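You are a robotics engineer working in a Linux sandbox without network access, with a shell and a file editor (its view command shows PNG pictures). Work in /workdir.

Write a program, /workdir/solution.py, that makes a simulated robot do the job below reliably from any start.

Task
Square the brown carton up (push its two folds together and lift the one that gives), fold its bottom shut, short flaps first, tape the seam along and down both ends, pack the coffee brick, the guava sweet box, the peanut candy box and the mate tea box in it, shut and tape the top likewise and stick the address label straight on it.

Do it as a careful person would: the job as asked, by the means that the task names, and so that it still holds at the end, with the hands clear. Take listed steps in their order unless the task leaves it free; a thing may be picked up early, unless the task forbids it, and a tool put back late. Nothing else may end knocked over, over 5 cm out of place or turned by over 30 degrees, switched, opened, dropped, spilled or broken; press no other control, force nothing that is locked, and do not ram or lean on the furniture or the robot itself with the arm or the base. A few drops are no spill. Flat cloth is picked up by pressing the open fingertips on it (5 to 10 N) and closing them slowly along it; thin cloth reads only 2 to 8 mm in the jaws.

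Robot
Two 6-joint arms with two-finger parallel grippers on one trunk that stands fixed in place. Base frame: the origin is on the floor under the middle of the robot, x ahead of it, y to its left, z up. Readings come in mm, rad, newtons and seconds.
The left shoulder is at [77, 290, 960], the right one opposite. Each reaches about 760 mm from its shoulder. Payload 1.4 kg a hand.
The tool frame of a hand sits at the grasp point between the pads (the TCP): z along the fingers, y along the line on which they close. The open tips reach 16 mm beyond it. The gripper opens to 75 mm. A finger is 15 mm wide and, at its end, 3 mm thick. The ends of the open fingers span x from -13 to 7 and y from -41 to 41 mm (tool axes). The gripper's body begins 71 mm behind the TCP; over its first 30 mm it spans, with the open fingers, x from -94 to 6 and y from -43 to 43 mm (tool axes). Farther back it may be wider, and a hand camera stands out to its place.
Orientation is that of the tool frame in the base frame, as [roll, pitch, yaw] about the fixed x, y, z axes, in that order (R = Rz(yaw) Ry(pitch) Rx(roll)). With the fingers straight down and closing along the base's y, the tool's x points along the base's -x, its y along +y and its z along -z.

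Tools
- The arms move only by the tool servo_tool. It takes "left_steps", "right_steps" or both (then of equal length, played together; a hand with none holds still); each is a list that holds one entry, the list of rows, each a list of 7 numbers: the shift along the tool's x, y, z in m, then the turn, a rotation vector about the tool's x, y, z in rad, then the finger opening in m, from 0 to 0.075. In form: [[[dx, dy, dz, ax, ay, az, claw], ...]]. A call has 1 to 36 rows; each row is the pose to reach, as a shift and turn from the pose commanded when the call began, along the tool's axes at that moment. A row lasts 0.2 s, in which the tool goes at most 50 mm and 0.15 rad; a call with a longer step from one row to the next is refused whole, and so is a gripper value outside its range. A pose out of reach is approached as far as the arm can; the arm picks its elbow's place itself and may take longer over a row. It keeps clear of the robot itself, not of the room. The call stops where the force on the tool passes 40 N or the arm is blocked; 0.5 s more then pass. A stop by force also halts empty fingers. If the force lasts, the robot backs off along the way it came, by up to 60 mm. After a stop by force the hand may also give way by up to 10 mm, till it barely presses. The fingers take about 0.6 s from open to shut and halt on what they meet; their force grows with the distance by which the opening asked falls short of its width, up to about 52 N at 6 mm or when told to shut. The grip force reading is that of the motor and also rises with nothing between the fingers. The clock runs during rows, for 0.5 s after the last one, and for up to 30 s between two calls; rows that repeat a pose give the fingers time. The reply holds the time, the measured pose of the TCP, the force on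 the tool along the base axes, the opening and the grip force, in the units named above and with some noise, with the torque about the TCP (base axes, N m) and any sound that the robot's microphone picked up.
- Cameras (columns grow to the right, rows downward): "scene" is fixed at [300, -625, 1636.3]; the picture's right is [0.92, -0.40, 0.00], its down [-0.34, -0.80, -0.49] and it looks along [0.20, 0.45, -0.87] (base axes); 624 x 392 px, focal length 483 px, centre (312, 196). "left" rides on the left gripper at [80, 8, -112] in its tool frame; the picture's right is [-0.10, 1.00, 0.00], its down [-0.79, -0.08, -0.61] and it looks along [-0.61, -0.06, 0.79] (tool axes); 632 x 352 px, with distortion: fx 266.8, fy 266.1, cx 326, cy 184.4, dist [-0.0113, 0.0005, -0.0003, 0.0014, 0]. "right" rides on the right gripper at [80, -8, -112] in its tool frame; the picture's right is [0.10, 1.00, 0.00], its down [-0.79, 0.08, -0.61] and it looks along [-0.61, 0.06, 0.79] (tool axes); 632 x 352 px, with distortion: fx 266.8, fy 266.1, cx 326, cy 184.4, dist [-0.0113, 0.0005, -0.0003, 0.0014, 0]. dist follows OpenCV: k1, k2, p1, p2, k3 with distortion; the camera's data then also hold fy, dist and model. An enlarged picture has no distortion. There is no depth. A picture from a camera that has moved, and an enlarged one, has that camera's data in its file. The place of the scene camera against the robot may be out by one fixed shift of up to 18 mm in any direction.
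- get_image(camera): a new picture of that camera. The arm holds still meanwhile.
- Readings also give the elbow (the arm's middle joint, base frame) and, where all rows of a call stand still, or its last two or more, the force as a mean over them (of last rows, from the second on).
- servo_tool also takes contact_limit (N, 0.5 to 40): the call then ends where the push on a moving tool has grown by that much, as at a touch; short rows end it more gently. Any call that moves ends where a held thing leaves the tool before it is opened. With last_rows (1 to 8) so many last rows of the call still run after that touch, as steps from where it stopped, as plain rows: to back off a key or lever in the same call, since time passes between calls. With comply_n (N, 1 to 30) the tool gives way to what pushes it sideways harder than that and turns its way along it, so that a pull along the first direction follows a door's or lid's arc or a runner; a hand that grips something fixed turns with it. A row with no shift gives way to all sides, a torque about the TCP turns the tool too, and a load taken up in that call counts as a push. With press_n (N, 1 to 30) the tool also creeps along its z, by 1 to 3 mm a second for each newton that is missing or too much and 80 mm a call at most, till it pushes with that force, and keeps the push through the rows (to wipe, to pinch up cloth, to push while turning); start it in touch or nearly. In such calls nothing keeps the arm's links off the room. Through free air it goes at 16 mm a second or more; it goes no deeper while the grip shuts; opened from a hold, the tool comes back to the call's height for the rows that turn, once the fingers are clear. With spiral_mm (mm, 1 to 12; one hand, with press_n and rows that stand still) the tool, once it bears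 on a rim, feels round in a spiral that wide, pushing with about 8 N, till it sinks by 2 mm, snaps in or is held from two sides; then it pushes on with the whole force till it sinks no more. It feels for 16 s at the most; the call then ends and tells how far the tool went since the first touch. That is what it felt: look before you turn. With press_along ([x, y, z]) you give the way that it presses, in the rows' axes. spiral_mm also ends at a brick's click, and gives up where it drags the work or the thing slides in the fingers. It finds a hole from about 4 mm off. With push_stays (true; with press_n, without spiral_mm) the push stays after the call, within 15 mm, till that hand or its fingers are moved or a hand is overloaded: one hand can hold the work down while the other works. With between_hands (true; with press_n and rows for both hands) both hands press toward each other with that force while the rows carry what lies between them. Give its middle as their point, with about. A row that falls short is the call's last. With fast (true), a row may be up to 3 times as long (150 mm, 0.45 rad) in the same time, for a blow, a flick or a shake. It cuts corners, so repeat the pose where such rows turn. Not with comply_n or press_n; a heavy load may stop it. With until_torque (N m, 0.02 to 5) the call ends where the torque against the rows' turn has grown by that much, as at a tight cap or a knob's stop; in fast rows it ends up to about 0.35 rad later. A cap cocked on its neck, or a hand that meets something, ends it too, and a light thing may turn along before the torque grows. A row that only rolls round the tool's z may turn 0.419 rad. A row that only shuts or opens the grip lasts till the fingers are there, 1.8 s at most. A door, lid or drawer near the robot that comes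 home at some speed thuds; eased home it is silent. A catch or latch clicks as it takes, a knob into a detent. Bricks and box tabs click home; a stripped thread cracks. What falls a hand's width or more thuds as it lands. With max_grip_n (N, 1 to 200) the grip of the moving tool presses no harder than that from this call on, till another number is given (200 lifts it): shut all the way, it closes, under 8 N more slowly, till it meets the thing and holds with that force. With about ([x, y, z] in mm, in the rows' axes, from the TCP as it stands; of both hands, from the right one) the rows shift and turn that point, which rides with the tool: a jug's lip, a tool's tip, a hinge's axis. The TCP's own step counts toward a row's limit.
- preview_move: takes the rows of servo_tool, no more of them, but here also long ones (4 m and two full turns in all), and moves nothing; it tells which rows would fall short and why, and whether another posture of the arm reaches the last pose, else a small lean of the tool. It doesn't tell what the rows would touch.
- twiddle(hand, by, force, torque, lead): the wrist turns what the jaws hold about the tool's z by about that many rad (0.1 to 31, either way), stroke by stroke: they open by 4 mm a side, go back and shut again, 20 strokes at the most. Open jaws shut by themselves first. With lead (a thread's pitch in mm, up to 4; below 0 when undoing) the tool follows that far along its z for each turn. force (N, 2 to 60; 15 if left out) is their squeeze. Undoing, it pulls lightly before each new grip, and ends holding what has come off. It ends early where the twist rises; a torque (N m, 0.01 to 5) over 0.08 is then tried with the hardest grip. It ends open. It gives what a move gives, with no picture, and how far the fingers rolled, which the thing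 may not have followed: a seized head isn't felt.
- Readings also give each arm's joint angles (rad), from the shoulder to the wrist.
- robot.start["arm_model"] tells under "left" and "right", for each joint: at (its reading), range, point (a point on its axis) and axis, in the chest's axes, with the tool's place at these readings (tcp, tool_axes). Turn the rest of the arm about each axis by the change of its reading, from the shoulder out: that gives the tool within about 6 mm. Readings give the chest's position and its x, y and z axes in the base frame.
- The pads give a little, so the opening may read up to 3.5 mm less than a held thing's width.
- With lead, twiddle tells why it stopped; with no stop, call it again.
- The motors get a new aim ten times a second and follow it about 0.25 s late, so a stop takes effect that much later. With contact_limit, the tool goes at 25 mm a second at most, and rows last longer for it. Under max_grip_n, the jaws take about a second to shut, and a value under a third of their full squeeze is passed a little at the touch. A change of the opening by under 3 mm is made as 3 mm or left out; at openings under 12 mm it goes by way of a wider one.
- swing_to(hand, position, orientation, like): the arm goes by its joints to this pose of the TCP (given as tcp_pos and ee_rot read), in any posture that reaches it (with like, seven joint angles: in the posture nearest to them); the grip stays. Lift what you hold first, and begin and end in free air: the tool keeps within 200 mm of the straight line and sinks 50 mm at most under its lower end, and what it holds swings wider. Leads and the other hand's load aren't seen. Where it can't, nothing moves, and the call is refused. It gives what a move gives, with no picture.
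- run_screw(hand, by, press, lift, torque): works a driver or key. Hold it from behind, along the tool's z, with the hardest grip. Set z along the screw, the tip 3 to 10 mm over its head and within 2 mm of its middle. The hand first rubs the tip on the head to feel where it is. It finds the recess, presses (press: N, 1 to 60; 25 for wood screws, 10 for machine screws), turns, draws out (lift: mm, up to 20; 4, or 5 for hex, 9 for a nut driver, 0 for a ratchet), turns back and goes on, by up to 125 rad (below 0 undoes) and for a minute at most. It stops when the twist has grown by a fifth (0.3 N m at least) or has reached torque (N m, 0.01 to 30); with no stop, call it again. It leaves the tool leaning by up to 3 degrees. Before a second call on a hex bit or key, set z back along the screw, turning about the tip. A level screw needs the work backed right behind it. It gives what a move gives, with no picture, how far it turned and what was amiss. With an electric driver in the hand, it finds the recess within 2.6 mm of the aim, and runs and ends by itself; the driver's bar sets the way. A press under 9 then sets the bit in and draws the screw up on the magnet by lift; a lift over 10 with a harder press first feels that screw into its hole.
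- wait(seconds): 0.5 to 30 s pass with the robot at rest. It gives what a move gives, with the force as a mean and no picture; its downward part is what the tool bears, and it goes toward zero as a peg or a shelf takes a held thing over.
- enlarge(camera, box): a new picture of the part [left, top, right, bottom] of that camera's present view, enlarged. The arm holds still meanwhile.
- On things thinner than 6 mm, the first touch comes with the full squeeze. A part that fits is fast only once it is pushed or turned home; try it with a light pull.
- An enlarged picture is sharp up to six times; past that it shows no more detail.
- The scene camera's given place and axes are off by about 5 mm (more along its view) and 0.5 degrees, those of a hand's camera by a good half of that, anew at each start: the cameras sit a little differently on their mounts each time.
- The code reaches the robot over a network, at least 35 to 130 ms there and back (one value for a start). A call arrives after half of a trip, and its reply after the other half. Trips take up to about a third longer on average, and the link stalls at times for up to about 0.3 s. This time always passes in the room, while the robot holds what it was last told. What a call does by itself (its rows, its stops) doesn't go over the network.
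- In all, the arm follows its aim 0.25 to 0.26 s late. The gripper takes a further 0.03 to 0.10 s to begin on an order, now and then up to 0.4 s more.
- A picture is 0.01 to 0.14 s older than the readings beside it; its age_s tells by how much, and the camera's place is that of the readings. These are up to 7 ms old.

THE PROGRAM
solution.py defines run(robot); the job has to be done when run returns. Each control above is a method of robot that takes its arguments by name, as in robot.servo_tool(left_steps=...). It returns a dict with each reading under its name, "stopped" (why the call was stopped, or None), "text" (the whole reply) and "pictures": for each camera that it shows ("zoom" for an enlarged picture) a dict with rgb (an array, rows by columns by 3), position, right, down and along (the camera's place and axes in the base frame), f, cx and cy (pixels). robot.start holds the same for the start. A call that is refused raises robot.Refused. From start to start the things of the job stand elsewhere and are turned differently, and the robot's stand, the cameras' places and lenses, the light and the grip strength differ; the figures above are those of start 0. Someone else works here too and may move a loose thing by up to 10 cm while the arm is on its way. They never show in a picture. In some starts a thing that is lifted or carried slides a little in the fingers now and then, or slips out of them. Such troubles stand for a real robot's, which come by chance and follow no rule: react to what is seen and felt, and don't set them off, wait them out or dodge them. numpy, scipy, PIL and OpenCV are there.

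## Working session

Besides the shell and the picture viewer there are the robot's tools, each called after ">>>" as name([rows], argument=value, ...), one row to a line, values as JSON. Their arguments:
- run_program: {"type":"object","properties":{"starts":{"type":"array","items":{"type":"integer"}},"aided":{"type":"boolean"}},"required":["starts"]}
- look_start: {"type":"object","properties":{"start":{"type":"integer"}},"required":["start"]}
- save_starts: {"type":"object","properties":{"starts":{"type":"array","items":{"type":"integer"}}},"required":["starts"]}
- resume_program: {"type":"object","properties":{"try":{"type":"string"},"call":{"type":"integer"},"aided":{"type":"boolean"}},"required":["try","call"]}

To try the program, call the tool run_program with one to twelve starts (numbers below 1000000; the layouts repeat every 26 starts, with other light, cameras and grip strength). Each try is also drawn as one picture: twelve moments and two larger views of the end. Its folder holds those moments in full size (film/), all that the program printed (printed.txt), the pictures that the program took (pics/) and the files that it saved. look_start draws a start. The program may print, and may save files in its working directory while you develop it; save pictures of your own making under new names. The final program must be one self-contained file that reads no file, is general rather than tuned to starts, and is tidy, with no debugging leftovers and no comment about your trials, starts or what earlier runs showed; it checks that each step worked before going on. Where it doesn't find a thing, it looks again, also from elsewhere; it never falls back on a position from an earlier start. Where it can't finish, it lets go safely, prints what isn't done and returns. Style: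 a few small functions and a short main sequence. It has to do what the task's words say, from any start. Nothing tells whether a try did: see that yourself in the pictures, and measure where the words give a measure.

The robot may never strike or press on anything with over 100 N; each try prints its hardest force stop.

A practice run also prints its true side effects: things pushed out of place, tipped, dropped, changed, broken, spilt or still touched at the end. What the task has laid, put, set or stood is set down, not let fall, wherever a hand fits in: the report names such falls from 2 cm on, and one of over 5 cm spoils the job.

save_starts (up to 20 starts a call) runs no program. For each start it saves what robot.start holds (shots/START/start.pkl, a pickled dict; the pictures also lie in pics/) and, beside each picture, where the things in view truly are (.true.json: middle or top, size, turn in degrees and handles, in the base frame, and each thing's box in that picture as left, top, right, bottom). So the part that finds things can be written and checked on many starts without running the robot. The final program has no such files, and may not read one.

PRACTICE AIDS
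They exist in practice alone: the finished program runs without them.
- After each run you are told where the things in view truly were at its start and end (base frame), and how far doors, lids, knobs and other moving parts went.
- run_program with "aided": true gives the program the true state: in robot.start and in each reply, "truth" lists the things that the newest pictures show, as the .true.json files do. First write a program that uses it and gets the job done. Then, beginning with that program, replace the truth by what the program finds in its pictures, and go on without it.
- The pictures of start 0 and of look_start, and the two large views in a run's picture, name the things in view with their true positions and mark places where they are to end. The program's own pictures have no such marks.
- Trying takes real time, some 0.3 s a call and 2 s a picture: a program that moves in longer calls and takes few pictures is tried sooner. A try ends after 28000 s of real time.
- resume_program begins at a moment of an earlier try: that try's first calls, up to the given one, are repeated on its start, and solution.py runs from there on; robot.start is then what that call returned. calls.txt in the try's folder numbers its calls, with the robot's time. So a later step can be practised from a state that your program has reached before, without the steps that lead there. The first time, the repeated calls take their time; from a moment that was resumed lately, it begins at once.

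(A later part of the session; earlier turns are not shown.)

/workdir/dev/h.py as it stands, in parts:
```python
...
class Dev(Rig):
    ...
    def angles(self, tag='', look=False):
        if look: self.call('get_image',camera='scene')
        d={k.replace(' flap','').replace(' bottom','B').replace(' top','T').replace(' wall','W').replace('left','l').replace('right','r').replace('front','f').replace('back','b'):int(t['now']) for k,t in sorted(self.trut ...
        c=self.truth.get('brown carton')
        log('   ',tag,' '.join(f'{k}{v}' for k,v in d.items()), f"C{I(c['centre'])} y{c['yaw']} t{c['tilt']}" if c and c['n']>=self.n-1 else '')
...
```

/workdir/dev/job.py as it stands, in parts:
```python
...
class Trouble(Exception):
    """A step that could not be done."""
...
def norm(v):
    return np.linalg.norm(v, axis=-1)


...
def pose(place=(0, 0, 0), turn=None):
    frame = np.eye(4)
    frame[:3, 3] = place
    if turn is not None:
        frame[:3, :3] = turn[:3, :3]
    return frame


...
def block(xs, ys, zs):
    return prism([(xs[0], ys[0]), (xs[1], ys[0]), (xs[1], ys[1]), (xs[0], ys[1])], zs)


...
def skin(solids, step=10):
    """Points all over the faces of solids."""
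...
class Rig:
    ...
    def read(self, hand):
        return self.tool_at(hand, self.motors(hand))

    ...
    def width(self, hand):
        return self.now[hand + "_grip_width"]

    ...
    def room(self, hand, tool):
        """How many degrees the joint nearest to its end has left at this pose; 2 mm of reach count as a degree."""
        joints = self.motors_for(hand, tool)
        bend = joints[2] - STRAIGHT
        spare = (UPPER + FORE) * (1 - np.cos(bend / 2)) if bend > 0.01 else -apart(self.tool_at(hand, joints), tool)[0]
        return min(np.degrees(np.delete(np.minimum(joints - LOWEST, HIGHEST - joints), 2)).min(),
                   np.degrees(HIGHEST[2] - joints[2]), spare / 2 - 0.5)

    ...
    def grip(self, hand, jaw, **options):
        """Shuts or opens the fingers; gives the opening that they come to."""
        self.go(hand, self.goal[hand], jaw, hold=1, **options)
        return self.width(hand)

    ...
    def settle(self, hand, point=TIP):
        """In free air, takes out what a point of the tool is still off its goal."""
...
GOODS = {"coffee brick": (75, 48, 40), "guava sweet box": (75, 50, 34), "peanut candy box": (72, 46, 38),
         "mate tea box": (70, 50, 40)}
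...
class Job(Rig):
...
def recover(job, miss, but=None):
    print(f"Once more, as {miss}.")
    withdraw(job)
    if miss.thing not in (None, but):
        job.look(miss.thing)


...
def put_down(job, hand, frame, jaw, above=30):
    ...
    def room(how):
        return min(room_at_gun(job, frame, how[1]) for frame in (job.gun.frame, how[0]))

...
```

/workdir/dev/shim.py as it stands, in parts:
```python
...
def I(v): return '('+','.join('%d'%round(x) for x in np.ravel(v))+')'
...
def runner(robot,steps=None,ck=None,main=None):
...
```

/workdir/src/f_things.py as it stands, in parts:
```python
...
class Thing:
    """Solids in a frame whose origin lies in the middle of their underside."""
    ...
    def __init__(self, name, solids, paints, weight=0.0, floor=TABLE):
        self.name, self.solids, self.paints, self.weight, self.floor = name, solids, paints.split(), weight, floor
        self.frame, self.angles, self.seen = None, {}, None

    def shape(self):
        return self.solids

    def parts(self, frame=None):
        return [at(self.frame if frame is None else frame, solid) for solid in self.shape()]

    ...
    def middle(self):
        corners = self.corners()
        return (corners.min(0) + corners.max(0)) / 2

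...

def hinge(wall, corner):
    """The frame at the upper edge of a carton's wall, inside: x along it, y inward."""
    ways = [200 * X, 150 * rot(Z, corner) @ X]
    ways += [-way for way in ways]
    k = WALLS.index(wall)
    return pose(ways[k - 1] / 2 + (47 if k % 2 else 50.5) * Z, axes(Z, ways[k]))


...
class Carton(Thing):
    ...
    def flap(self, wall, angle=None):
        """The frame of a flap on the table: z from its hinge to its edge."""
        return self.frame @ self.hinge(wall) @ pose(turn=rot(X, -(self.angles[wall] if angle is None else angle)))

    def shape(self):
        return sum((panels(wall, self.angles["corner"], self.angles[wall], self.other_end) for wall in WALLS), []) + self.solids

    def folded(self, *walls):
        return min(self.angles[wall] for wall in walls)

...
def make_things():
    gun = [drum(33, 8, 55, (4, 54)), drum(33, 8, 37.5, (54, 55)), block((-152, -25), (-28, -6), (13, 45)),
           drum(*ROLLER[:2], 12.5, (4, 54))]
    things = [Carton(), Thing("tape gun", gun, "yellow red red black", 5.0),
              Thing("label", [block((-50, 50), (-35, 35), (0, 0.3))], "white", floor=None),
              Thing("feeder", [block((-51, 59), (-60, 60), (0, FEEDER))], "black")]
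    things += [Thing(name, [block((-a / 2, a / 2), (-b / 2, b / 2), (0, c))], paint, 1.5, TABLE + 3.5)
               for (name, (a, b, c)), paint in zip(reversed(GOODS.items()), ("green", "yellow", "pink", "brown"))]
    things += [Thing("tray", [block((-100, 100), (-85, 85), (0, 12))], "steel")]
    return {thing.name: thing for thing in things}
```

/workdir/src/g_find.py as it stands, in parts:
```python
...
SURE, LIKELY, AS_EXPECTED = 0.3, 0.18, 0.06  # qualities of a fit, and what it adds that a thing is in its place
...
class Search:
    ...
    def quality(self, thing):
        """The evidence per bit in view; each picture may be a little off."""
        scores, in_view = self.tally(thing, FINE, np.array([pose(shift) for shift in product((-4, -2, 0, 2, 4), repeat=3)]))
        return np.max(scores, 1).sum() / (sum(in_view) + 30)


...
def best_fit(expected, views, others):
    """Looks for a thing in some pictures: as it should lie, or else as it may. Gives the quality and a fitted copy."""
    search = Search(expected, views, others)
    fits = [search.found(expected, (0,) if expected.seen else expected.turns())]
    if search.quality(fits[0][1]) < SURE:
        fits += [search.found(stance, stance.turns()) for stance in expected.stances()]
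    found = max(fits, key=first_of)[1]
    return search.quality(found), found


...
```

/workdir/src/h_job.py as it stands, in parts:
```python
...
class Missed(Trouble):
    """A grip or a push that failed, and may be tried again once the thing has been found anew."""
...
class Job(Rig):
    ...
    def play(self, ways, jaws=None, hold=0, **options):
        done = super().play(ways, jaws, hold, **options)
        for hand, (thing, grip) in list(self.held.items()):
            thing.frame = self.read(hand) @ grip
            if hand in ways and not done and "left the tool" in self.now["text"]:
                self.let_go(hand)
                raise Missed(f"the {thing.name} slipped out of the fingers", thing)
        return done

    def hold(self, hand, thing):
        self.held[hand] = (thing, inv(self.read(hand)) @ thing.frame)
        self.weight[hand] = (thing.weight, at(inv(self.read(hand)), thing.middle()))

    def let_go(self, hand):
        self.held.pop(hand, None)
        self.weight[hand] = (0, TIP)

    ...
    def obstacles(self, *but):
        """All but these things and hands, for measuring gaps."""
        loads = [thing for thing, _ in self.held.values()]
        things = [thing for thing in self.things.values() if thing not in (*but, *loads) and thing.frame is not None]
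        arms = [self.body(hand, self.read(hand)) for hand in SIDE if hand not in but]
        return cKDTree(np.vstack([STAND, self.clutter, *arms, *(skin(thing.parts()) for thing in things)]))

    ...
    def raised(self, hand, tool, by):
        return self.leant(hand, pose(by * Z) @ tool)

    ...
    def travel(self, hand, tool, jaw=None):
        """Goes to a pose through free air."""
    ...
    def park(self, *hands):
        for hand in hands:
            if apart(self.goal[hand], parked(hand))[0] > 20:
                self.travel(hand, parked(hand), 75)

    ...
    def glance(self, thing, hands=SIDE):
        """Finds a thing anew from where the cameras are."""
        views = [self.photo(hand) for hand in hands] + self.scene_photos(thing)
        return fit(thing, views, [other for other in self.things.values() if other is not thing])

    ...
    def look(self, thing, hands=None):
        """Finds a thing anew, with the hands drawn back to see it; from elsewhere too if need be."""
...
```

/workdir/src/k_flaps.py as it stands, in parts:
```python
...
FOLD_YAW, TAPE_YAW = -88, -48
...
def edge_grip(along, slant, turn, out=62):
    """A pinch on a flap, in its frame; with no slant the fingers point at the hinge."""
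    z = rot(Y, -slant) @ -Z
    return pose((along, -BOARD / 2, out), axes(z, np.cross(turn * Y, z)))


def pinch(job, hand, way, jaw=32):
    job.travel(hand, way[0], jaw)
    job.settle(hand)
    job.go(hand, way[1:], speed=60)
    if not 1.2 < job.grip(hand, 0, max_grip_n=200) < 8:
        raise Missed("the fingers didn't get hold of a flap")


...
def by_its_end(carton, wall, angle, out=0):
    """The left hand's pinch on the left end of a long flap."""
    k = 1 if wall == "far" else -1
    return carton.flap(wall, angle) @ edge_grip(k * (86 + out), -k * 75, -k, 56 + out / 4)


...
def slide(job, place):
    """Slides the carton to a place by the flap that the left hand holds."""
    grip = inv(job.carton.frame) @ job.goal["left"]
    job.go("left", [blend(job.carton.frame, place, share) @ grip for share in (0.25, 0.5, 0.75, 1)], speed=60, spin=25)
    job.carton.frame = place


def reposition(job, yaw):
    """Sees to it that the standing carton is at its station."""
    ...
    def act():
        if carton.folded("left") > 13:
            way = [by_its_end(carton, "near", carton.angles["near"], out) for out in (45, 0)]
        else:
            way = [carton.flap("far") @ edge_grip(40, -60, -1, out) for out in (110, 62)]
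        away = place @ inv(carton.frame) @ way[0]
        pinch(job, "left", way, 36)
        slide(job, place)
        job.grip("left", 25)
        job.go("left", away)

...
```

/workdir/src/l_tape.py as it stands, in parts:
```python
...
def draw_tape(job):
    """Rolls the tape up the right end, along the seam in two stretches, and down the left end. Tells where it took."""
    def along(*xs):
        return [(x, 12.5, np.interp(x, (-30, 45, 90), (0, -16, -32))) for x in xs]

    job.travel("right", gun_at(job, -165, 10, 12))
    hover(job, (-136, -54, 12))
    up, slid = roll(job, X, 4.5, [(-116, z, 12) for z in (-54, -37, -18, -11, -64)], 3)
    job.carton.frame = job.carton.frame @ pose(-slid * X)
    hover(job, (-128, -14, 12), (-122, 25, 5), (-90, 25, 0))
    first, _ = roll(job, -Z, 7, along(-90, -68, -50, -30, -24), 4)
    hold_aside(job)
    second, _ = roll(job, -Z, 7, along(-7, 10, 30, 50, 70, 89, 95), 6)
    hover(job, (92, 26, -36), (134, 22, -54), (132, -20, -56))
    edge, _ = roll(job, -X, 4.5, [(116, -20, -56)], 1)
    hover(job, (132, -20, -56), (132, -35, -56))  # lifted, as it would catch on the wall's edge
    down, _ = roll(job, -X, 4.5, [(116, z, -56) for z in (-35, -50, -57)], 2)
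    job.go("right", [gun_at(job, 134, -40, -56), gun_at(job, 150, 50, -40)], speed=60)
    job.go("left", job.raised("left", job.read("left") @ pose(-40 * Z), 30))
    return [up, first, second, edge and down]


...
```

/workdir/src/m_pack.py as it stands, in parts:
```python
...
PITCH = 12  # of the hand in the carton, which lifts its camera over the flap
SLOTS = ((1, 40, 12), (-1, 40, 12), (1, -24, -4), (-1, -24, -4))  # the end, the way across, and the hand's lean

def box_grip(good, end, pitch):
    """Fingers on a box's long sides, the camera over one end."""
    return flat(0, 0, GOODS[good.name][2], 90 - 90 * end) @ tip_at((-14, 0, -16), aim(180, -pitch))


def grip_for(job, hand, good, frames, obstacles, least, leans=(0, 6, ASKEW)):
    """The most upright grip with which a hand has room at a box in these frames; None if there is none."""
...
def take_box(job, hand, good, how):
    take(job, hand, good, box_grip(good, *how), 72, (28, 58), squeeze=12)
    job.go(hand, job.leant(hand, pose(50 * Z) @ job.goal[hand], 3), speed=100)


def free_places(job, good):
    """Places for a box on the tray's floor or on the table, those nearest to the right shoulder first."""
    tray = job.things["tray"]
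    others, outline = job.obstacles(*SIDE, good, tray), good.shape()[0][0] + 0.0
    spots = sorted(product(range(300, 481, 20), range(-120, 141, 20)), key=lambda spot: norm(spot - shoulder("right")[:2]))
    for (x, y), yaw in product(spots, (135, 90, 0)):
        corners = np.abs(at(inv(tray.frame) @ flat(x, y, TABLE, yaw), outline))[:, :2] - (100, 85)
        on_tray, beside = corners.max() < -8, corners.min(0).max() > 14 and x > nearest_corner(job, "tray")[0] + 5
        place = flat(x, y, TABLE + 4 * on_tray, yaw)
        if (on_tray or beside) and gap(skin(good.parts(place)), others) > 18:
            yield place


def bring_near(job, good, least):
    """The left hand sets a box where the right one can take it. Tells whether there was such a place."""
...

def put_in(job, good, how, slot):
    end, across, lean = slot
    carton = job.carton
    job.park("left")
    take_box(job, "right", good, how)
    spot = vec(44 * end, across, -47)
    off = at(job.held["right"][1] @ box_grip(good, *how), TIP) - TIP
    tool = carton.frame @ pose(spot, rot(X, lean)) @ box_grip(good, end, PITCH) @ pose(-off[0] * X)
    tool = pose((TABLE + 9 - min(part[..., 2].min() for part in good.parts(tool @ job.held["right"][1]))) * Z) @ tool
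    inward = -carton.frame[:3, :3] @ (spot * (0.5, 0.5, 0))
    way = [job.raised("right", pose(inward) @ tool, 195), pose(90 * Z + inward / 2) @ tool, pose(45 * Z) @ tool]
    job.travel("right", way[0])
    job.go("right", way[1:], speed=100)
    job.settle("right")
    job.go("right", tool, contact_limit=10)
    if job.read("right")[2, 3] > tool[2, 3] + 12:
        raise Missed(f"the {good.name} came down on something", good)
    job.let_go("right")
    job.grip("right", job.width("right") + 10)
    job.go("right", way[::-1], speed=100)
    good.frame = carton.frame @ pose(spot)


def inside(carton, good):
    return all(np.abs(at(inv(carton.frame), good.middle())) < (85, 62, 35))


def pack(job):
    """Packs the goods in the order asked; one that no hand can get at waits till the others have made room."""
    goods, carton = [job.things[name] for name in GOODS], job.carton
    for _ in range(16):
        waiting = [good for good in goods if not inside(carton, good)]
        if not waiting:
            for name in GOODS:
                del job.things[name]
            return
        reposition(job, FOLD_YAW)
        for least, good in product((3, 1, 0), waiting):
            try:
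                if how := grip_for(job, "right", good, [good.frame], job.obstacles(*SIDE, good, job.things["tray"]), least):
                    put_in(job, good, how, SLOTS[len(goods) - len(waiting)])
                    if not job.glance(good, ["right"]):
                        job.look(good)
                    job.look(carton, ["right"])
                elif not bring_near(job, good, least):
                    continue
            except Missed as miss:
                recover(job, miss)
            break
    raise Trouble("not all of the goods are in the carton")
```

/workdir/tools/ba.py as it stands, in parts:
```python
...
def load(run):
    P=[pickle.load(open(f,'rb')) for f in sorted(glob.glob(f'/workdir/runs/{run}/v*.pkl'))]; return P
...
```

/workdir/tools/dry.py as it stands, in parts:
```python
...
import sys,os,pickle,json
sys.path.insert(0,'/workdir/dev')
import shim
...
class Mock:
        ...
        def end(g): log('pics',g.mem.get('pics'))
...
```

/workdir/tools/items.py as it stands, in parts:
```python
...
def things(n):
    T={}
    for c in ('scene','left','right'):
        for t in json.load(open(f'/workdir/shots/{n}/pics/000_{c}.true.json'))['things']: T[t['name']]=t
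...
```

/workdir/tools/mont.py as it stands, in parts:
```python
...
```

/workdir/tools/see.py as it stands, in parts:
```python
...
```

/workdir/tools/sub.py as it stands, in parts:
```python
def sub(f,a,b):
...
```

View /workdir/view/m.png

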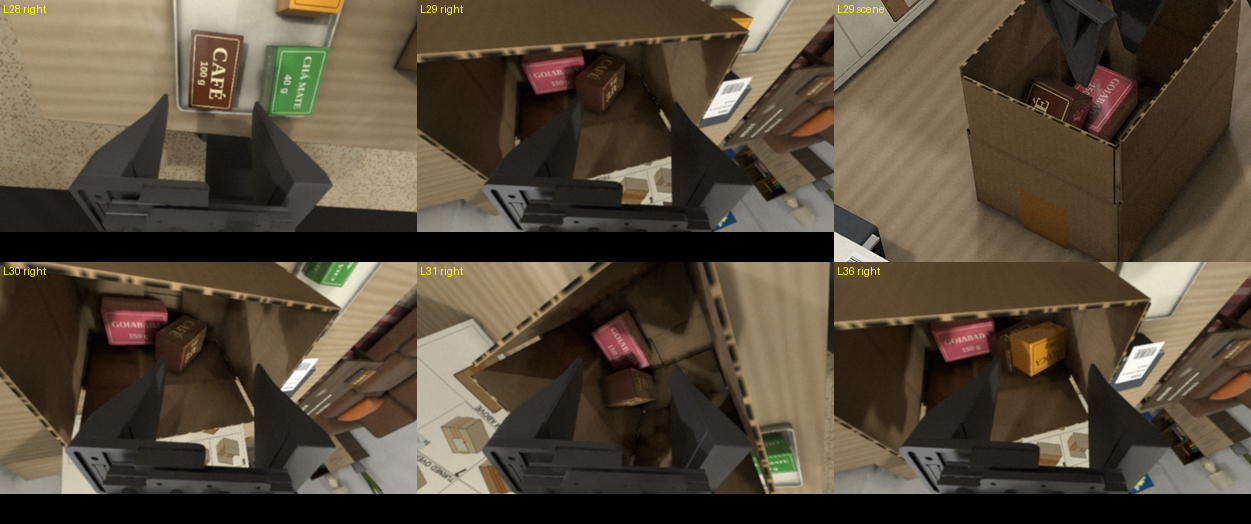

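```bash
cd /workdir && grep -H "left the tool" runs/0[6-9]*/log.txt | sed 's/runs.//; s/.log.txt//; s/: the held.*//; s/stopped in//' | tail -40; python3 - <<'E'
import sys,glob; sys.path.insert(0,'/workdir/dev')
from shim import *
out=[]
for f in sorted(glob.glob('/workdir/runs/08[5-9]*/look*.pkl')):
    L=pickle.load(open(f,'rb')); t=L['thing']
    if t.name in GOODS and re.search(r'pack:\d+$|^pack$',L['where']) and L['true'] and t.frame[1,3]<-140:
        out.append(f.split('/')[-2][1:].replace('_start',':')+t.name[0]+I((L['true'][0]-t.frame)[:2,3]))
print(*out)
E
```

```text
079_start9:  # 315 tape>put_down:812  row 3 (right hand)
079_start9:  # 393 bring_near>take_box:1288  row 3 (left hand)
085_start5:  # 283 put_in>take_box:1313  row 3 (right hand)
085_start5:  # 300 put_in>take_box:1313  row 3 (right hand)
085_start5:  # 319 pack>put_in:1354  row 5 (right hand)
086_start3:  # 224 tape  row 3 (right hand)
087_start34:  # 603 put_down><genexpr>:1053  row 1 (left hand)
087_start34:  # 1075 tape  row 3 (right hand)
087_start34:  # 1188 tape  row 3 (right hand)
087_start48:  # 715 tape>draw_tape:1612  row 8 (right hand)
087_start48:  # 914 draw_tape><genexpr>:1053  row 7 (right hand)
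087_start48:  # 1010 tape  row 3 (right hand)
087_start48:  # 1046 tape>draw_tape:1612  row 6 (right hand)
088_start34:  # 399 put_in>take_box:1724  row 3 (right hand)
088_start48:  # 236 draw_tape><genexpr>:1060  row 12 (right hand)
089_start49:  # 268 draw_tape><genexpr>:1053  row 7 (right hand)
089_start49:  # 346 draw_tape><genexpr>:1053  row 1 (right hand)
85:5c(-1,-2) 85:5g(1,0) 85:5m(0,9) 86:10c(-4,-7) 86:10g(1,-3) 86:10p(3,0) 86:10m(2,9) 86:16c(-3,-5) 86:16g(-1,12) 86:16p(10,2) 86:18c(2,-7) 86:18g(2,0) 86:18p(4,-7) 86:18m(1,1) 86:6c(-1,-4) 86:6g(0,-5) 86:6p(9,4) 86:6m(3,7) 87:27c(2,-2) 87:27g(0,-3) 87:27p(4,-1) 87:27m(9,-4) 87:28c(-1,-1) 87:28g(1,4) 87:28p(3,2) 87:28m(11,8) 87:30c(1,3) 87:30g(2,1) 87:30p(1,-1) 87:30m(4,0) 87:34c(6,5) 87:34g(3,-1) 87:34p(5,-1) 87:34m(3,0) 87:48c(0,6) 87:48g(1,2) 87:48p(5,5) 87:48m(8,-70) 88:29c(0,-1) 88:29g(-1,-2) 88:29p(6,1) 88:29m(6,-6) 88:34c(2,3) 88:34g(4,-4) 88:40c(-3,-2) 88:40g(1,-2) 88:40p(10,8) 88:40m(5,1) 88:48c(2,1) 88:48g(3,-3) 88:48p(4,-1) 88:48m(7,-1) 89:31c(1,-1) 89:31g(-1,-1) 89:31p(5,-2) 89:31m(3,-1) 89:32c(3,5) 89:32g(2,5) 89:32p(8,8) 89:32m(11,7) 89:33g(-2,5) 89:34c(1,5) 89:34g(4,0) 89:34p(6,5) 89:34m(5,0) 89:49c(-1,2) 89:49g(-1,-2) 89:49p(13,9) 89:49m(1,4)
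```

```bash
cd /workdir && grep -n "mate\|#" runs/087_start48/log.txt | sed -n 1,14p | cut -c1-140; grep -A3 "left the tool" runs/085_start5/log.txt runs/087_start34/log.txt runs/088_start34/log.txt | grep -i "coffee (\|guava (\|peanut (\|mate (" | cut -c1-140; python3 tools/see.py runs/087_start48 2 0.8 41:0 48:0 49:0 50:0
```

```text
29:  # 393 tape>put_down:1175 stopped in row 1 (right hand): the force on the tool passed its limit at 57 N (the readings are from after the
40:  # 491 tip_over><genexpr>:1053 left hand out of reach, approached as far as the arm can: row 22 (row 22: the arm would meet the robot's 
56:[599 t=1292] L43 take_box>take:1154 mate (509,52,744) y14 t0 e(13,1,0) q41
57:[602 t=1294] L44 take_box>take:1154 mate (509,50,744) y13 t0 e(13,-1,0) q39
59:  # 605 take_box>take:1161 stopped in row 2 (right hand): the force on the tool changed by as much as was asked; the commanded pose now l
60:PRINT Once more, as the fingers didn't get hold of the mate tea box.
61:[613 t=1316] L45 pack>recover:1137 mate (494,40,744) y16 t0 e(-2,1,0) q43
62:[618 t=1328] L46 take_box>take:1154 mate (511,40,744) y16 t0 e(15,1,0) q41
63:[621 t=1330] L47 take_box>take:1154 mate (510,39,744) y16 t0 e(14,0,0) q40
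67:[634 t=1354] L48 pack mate (406,-266,744) y-81 t0 e(-3,-15,-42) q38
80:  # 715 tape>draw_tape:1612 stopped in row 8 (right hand): the held thing left the tool; the commanded pose is now the measured one
97:  # 759 move_gun>take:1161 stopped in row 9 (right hand): the force on the tool changed by as much as was asked; the commanded pose now l
104:  # 773 move_gun>take:1161 stopped in row 7 (right hand): the force on the tool changed by as much as was asked; the commanded pose now 
121:  # 845 draw_tape>hold_aside:1578 left hand out of reach, approached as far as the arm can: row 14 (row 14: the arm is stretched; short 
runs/085_start5/log.txt-[290 t=623] L25 pack>recover:796 peanut (412,61,744) y-88 t0 | was (413,56,802)
runs/085_start5/log.txt-[295 t=635] L26 take_box>take:812 peanut (412,61,744) y-88 t0 | was (412,61,744)
runs/085_start5/log.txt-[307 t=658] L27 pack>recover:796 peanut (417,65,744) y-84 t0 | was (421,59,803)
runs/085_start5/log.txt-[312 t=670] L28 take_box>take:812 peanut (417,65,744) y-84 t0 | was (417,65,744)
runs/085_start5/log.txt-[324 t=686] L29 pack>recover:796 peanut (375,-228,750) y-88 t0 | was (413,-242,949)
runs/085_start5/log.txt-[328 t=691] L30 take_box>take:812 mate (408,-40,744) y-87 t0 | was (408,-40,744)
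runs/087_start34/log.txt-[610 t=1345] L38 pack>recover:1137 coffee (423,29,744) y4 t0 e(1,-1,0) q36
runs/087_start34/log.txt-[613 t=1350] L39 take_box>take:1154 coffee (422,29,744) y4 t0 e(0,-1,0) q37
runs/088_start34/log.txt-[408 t=885] L29 pack>recover:1146 guava (310,35,744) y-10 t0 e(-1,-3,0) q36
runs/088_start34/log.txt-[413 t=899] L30 take_box>take:1163 guava (310,38,744) y-10 t0 e(-1,0,0) q41
```

View /workdir/view/m.png

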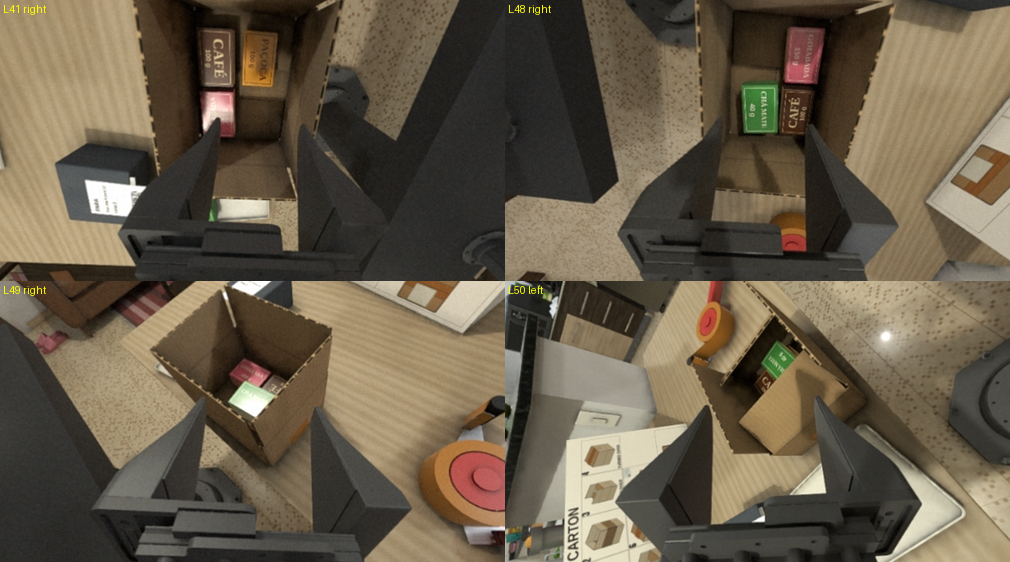

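```bash
cd /workdir && grep -n "GOODS\[" src/*.py; python3 - <<'E'
import sys,re; sys.path.insert(0,'tools')
from sub import sub
sub('src/f_things.py','self.frame, self.angles, self.seen = None, {}, None','self.frame, self.angles, self.seen, self.fell = None, {}, None, False')
sub('src/f_things.py','''def hinge(wall, corner):''','''class Box(Thing):
    """One of the goods. After a fall it may lie on its side or stand on its end."""

    def __init__(self, name, paint):
        solid = block(*np.outer(GOODS[name], (-0.5, 0.5)))
        self.lies = [lie - lie[..., 2].min() * Z for lie in (solid, solid @ rot(X, 90), solid @ rot(Y, 90))]
        super().__init__(name, self.lies[:1], paint, 1.5, TABLE + 3.5)

    def height(self):
        return self.solids[0][..., 2].max()

    def stances(self):
        twins = [copy(self) for _ in self.lies if self.fell]
        for twin, lie in zip(twins, self.lies):
            twin.solids = [lie]
        return twins or super().stances()


def hinge(wall, corner):''')
sub('src/f_things.py','''    things += [Thing(name, [block((-a / 2, a / 2), (-b / 2, b / 2), (0, c))], paint, 1.5, TABLE + 3.5)
               for (name, (a, b, c)), paint in zip(reversed(GOODS.items()), ("green", "yellow", "pink", "brown"))]
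''','''    things += map(Box, reversed(GOODS), ("green", "yellow", "pink", "brown"))
''')
sub('src/g_find.py','if search.quality(fits[0][1]) < SURE:','if expected.fell or search.quality(fits[0][1]) < SURE:')
sub('src/h_job.py','''                self.let_go(hand)
                raise''','''                self.let_go(hand)
                thing.fell = True
                raise''')
sub('src/h_job.py','''        self.held[hand] = (thing, inv(self.read(hand)) @ thing.frame)
''','''        self.held[hand], thing.fell = (thing, inv(self.read(hand)) @ thing.frame), False
''')
sub('src/l_tape.py','(-54, -37, -18, -11, -64)','(-52, -36, -18, -11, -61)')
sub('src/k_flaps.py','''        if carton.folded("left") > 13:
            way = [by_its_end(carton, "near", carton.angles["near"], out) for out in (45, 0)]
        else:
            way = [carton.flap("far") @ edge_grip(40, -60, -1, out) for out in (110, 62)]
        away = place @ inv(carton.frame) @ way[0]
        pinch(job, "left", way, 36)
        slide(job, place)
''','''        way, aimed = [by_its_end(carton, "near", carton.angles["near"], out) for out in (45, 0)], place
        if carton.folded("left") <= 13:  # no room at the end: the pinch comes from above, where the flap gives way
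            way = [carton.flap("far") @ edge_grip(40, -60, -1, out) for out in (110, 62)]
            aimed = pose(np.clip(place[0, 3] - carton.frame[0, 3], -10, 10) * X) @ place
        away = aimed @ inv(carton.frame) @ way[0]
        pinch(job, "left", way, 36)
        slide(job, aimed)
''')
s=open('src/m_pack.py').read()
s=s.replace('GOODS[good.name][2]','good.height()').replace('good.shape()[0][0] + 0.0','np.vstack(good.solids[0])')
s=s.replace('''SLOTS = ((1, 40, 12), (-1, 40, 12), (1, -24, -4), (-1, -24, -4))  # the end, the way across, and the hand's lean''',
'''SLOTS = [vec(x, y, -47) for y in (40, -24) for x in (44, -44)]  # on the carton's floor''')
a=s.index('def put_in')
s=s[:a]+'''def inside(carton, good):
    return all(np.abs(at(inv(carton.frame), good.middle())) < (85, 62, 35))


def open_slots(carton, goods):
    """Where a box can lie in the carton: in the free slots, or else on a flat box that fills one."""
    packed, free, filled = [at(inv(carton.frame), skin(good.parts())) for good in goods], [], []
    for slot in SLOTS:
        there = [points - slot for points in packed if (np.abs(points - slot)[:, :2] < (33, 20)).all(1).any()]
        if not there:
            free.append(slot)
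        elif len(there) == 1 and norm(there[0].mean(0)[:2]) < 18 and there[0][:, 2].max() < 45:
            filled.append(slot + np.ptp(there[0][:, 2]) * Z)
    return free + filled or SLOTS


def put_in(job, good, how, slot):
    carton, home, floor = job.carton, good.frame, TABLE + 54 + slot[2]
    job.park("left")
    take_box(job, "right", good, how)
    off = at(job.held["right"][1] @ box_grip(good, *how), TIP) - TIP
    lean = rot(X, np.interp(slot[1], (-24, 40), (-4, 12)))  # keeps the hand off the long walls
    tool = carton.frame @ pose(slot, lean) @ box_grip(good, np.sign(slot[0]), PITCH) @ pose(-off[0] * X)
    tool = pose((floor + 2 - good.parts(tool @ job.held["right"][1])[0][..., 2].min()) * Z) @ tool
    inward = -carton.frame[:3, :3] @ (slot * (0.5, 0.5, 0))
    way = [job.raised("right", pose(inward) @ tool, TABLE + 202 - floor), pose(90 * Z + inward / 2) @ tool, pose(45 * Z) @ tool]
    job.travel("right", way[0])
    job.go("right", way[1:], speed=100)
    job.settle("right")
    job.go("right", tool, contact_limit=10)
    if job.read("right")[2, 3] > tool[2, 3] + 12:
        job.go("right", way[::-1], speed=100)
        put_down(job, "right", home, 72, above=50)
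        good.fell = True
        raise Missed(f"the {good.name} came down on something", good)
    job.let_go("right")
    job.grip("right", job.width("right") + 10)
    job.go("right", way[::-1], speed=100)
    good.frame, good.floor = carton.frame @ pose(slot), floor
    if not job.glance(good, ["right"]):
        job.look(good)


def pack(job):
    """Packs the goods in the order asked; one that no hand can get at waits till the others have made room."""
    goods, carton, misses = [job.things[name] for name in GOODS], job.carton, 0
    for _ in range(20):
        waiting = [good for good in goods if not inside(carton, good)]
        if not waiting:
            for name in GOODS:
                del job.things[name]
            return
        reposition(job, FOLD_YAW)
        for least, good in product((3, 1, 0), waiting):
            try:
                if how := grip_for(job, "right", good, [good.frame], job.obstacles(*SIDE, good, job.things["tray"]), least):
                    slots = open_slots(carton, goods)
                    put_in(job, good, how, slots[misses // 3 % len(slots)])
                    job.look(carton, ["right"])
                    misses = 0
                elif not bring_near(job, good, least):
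                    continue
            except Missed as miss:
                recover(job, miss)
                misses += 1
            break
    raise Trouble("not all of the goods are in the carton")
'''
open('src/m_pack.py','w').write(s)
E
tools/d.sh 0-5 5 7 2>&1 | tail; cat src/j_square.py src/n_label.py
```

```text
src/m_pack.py:9:    return flat(0, 0, GOODS[good.name][2], 90 - 90 * end) @ tip_at((-14, 0, -16), aim(180, -pitch))
== 5 parkT:1081 L carton 1 | pics 71 | real 45 s, sim 600 s, 250 calls
== 7 pics 77 | real 45 s, sim 638 s, 268 calls
# ---------------------------------------------------------------- squaring the carton up

LOWER_TIP, UPPER_TIP = vec(0, -4.5, 16), vec(0, 8, 16)  # of the right hand, opened by 9 mm, at the fold


def ground(carton, frame=None):
    """The frame on the table under the middle of the lying carton's lowest wall, x to the right."""
    frame = carton.frame if frame is None else frame
    return flat(*(frame @ carton.hinge("near") @ pose(-50.5 * Z))[:2, 3], TABLE, heading(frame[:3, 0]))


def at_left_fold(base, x=-103, z=0):
    return base @ tip_at((x, -28, z), aim(0, 27, -90))


def at_right_fold(base, angle, out=0, up=0):
    """The right hand with its upper fingertip on the fold that rises."""
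    spot = vec(100 + out, -28, 4 + up) + rot(Y, -max(angle, 2)) @ (150 * X)
    return base @ tip_at(spot, aim(160, np.interp(angle, (15, 60), (37, 25)), 90), UPPER_TIP)


def nearest_corner(job, name):
    """The least x and y of a thing."""
    return np.min([part.min((0, 1)) for part in job.things[name].parts()], 0)[:2]


def place_to_square(job):
    """Where the flat carton lies in reach of both hands, with room for the left one beside the tray."""
    (front, edge), (x, y) = nearest_corner(job, "tray"), job.carton.frame[:2, 3]
    left_fold = min(edge - 64, nearest_corner(job, "feeder")[1] - 25, max(y + 175, -120))
    x = max(min(x, 460 if left_fold > -140 else 430, nearest_corner(job, "label")[0] - 80), front + 50, 390)
    return job.carton.placed(x, left_fold - 175, -90, 90)


def gun_aside(job, busy, grips):
    """Sees to it that the gun lies clear of busy points, where it can be taken by these grips; near its own place."""
    busy, outline = cKDTree(np.vstack([job.clutter, *busy])), skin(job.gun.shape(), 15)

    def ease(place):
        room = min(room_at_gun(job, place, grip, 60) for grip in grips)
        return min(room, gap(at(place, outline), busy) / 2 - 2) if room > 0 else room

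    if ease(job.gun.frame) < 5:
        x = job.gun_home[0, 3]
        places = [flat(x + dx, y, TABLE, yaw) for dx, y, yaw in product(range(-80, 21, 20), range(-510, -720, -15), range(-15, 61, 15))]
        places.sort(key=lambda place: abs(heading(place[:3, 0]) - 45) * 5 + apart(place, job.gun_home)[0])
        move_gun(job, best(places, ease, 12))


def drag(job, place):
    """Presses the carton flat with open fingertips, and draws it toward a place; to and fro if it has to turn."""
    carton, obstacles = job.carton, job.obstacles(*SIDE, job.carton)
    seen, high = carton.frame, 2 * (carton.frame[2, 3] - TABLE)
    start = ground(carton) @ pose((75, 0, 6), rot(X, 90))
    end = blend(start, place, min(1, 60 / max(apart(start, place)[1], 1)))
    grips = [tip_at((x, 5, z), rot(X, -90) @ aim(toward)) for x, z in ((0, 0), (0, 50), (60, 50), (-60, 50)) for toward in range(0, 360, 45)]
    hand, grip = best(list(product(("right", "left"), grips)),
                      lambda how: job.ease(how[0], [start @ how[1], end @ how[1]], obstacles, 75, 14), 14)
    job.travel(hand, job.raised(hand, start @ grip, high + 30), 75)
    if not job.glance(carton, [hand]) or apart(seen, carton.frame)[0] > 15:
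        raise Missed("the carton is no longer where it was", carton)
    job.go(hand, [pose(8 * Z) @ start @ grip, loaded(hand, start @ grip, -6 * Z)], speed=50)
    grip = inv(start) @ job.read(hand)
    distance, angle = apart(start, end)
    strokes = int(max(0, angle - distance / 5) / 6 + 0.6)
    way = [start] + [pose(20 * (-1) ** k * X) @ blend(start, end, k / (strokes + 1)) for k in range(1, strokes + 1)] + [end]
    job.go(hand, [loaded(hand, frame @ grip, 3 * unit((b @ grip - a @ grip)[:3, 3]) - 5 * Z)
                  for a, b in zip(way, way[1:]) for frame in (a, b)], speed=70, spin=25)
    lag = (at(end @ grip, TIP) - at(job.read(hand), TIP)) * (1, 1, 0)
    job.go(hand, pose(lag) @ job.goal[hand], speed=40)
    job.go(hand, [job.read(hand), job.raised(hand, job.read(hand), high + 30)], speed=70)
    carton.frame = end @ inv(start) @ seen


def meet_folds(job, base, angle):
    """Brings the fingertips to the folds. A flat carton's hinge is felt from the table. Gives the shifted base."""
    job.travel("left", at_left_fold(base, -115, 25), 0)
    job.travel("right", at_right_fold(base, angle, 20, 18), 9)
    for hand in SIDE:
        job.settle(hand)
    sink = -3 if angle < 8 else 0
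    for x, out in ((-114, 16), (-94, 0)):
        job.move({"left": at_left_fold(base, x), "right": at_right_fold(base, angle, out, sink)}, speed=30)
    along, left = base[:3, 0], job.read("left")
    job.move({"left": loaded("left", left, 10 * along - 4 * Z),
              "right": loaded("right", pose(-sink * Z) @ job.read("right"), -10 * along, UPPER_TIP)}, speed=30)
    off = (at(job.read("right"), UPPER_TIP) - at(at_right_fold(base, angle), UPPER_TIP)) @ along
    return pose(off * along) @ base, left


def open_up(job):
    """Pushes the folds together and lifts the right one, then folds on past square, as the creases spring back."""
    carton = job.carton
    first = carton.angles["corner"]
    base, left = meet_folds(job, ground(carton), first)
    along = base[:3, 0]

    def push_to(angle, force):
        tool = at_right_fold(base, angle)
        return loaded("right", tool, base[:3, :3] @ force, UPPER_TIP)

    for angle in [angle for angle in (6, 10, 15, 25, 40, 55, 70, 80, 90) if angle > first]:
        force, way = min(24, 200 / angle + 4), unit(200 * X + rot(Y, -angle) @ (150 * X))
        job.move({"left": loaded("left", left, force * along - 4 * Z),
                  "right": push_to(angle, -force * way - np.interp(angle, (40, 70), (0, 3)) * Z)}, speed=50)
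        if angle > 20 and norm(at(job.read("right"), UPPER_TIP) - at(at_right_fold(base, angle), UPPER_TIP)) > 22:
            raise Missed("the fold didn't give")
    clear = min(nearest_corner(job, name)[1] for name in ("tray", "feeder")) - 95
    aside = pose(max(0, base[1, 3] + 100 - clear) * along)
    base, left = aside @ base, job.raised("left", aside @ left, 3)
    job.move({"left": loaded("left", left, 5 * along), "right": push_to(90, vec(-3, 0, -3))}, speed=40)
    job.go("right", push_to(90, vec(-2.5, 0, -13)), speed=40)
    job.go("left", [job.raised("left", pose(-12 * along) @ left, 60), job.raised("left", pose(-40 * along) @ left, 110)])
    carton.angles["corner"] = 138
    carton.frame = base @ carton.placed(75 * np.cos(np.radians(138)), 0, 0, 90, -TABLE)
    job.park("left")
    job.go("right", [push_to(angle, rot(Y, -angle) @ X * np.interp(angle, (95, 120), (-13, -6.5)) - 2.5 * X)
                     for angle in (100, 110, 120, 130, 137, 143)], speed=50, hold=2)
    job.go("right", [push_to(angle, rot(Y, -angle) @ (-4 * X)) for angle in range(140, 95, -10)], speed=70)
    job.shift("right", 40 * Z + 30 * along, speed=60)
    carton.angles["corner"] = 85
    carton.frame = base @ carton.placed(6, 0, 0, 90, -TABLE)


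def folds_in_reach(job):
    base, obstacles = ground(job.carton), job.obstacles(*SIDE, job.carton)
    return min(job.ease("left", [at_left_fold(base, -115, z) for z in (0, 25)], obstacles, 0),
               job.ease("right", [at_right_fold(base, *how) for how in ((0, 20), (45, 0), (90, 0))], obstacles, 10)) > 4


def square_up(job):
    carton, place = job.carton, place_to_square(job)
    base = ground(carton, place)

    def act():
        if near_to(ground(carton), base, 12, 5) or near_to(ground(carton), base, 25, 9) and folds_in_reach(job):
            open_up(job)
        else:
            drag(job, place)

    hand = [job.body("right", at_right_fold(base, 0, out, -3), 10) for out in (0, 18)]
    gun_aside(job, hand + [skin(carton.parts(frame)) for frame in (place, carton.frame)], [AHEAD[2]])
    persist(job, carton, lambda: carton.angles["corner"] > 76, act, tries=10)
# ---------------------------------------------------------------- the label

LABEL_GRIP = tip_at((-33, 0, 0), aim(0, 68, 90))


def label_place(carton):
    """On the near long flap, lengthwise."""
    return carton.frame @ flat(0, -34, 54, 0)


def dab(job, place, x):
    tool = tip_at(at(place, (x, 0, 0)), aim(10))
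    job.go("right", [pose(max(0, 15 - job.read("right")[2, 3] + tool[2, 3]) * Z) @ job.read("right"), pose(12 * Z) @ tool], speed=70)
    job.go("right", loaded("right", tool, -7 * Z), speed=30)


def stick_label(job):
    label, place = job.label, label_place(job.carton)
    along = label.frame[:3, 0]
    take(job, "left", label, LABEL_GRIP, 36, (-5, 5), way_in=-45 * (label.frame @ LABEL_GRIP)[:3, 2])
    job.shift("left", 30 * Z - 60 * along, speed=40)
    tool = job.carrying("left", pose(5 * Z) @ place)
    job.travel("left", pose(60 * Z) @ tool)
    job.go("left", pose(25 * Z) @ tool, speed=50)
    job.settle("left")
    job.go("left", tool, speed=40)
    job.travel("right", tip_at(at(place, (32, 0, 60)), aim(10)), 30)
    dab(job, place, 32)
    job.let_go("left")
    job.grip("left", 16)
    job.go("left", pose(5 * Z - 30 * place[:3, 0]) @ tool, speed=30)
    job.go("left", pose(30 * Z - 70 * place[:3, 0]) @ tool)
    job.park("left")
    for x in (10, -15, -38):
        dab(job, place, x)
    job.shift("right", 70 * Z)
    label.frame = place


def label_carton(job):
    persist(job, job.label, lambda: near_to(job.label.frame, label_place(job.carton), 25, 10), lambda: stick_label(job))
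```

```bash
cd /workdir && cat > solution.py <<'E'
import sys; sys.path.insert(0,'/workdir/dev')
from shim import *
OPT.update(truth=False,gun=False)
def run(robot): runner(robot, range(0,10))
E
```

```text
(no output)
```

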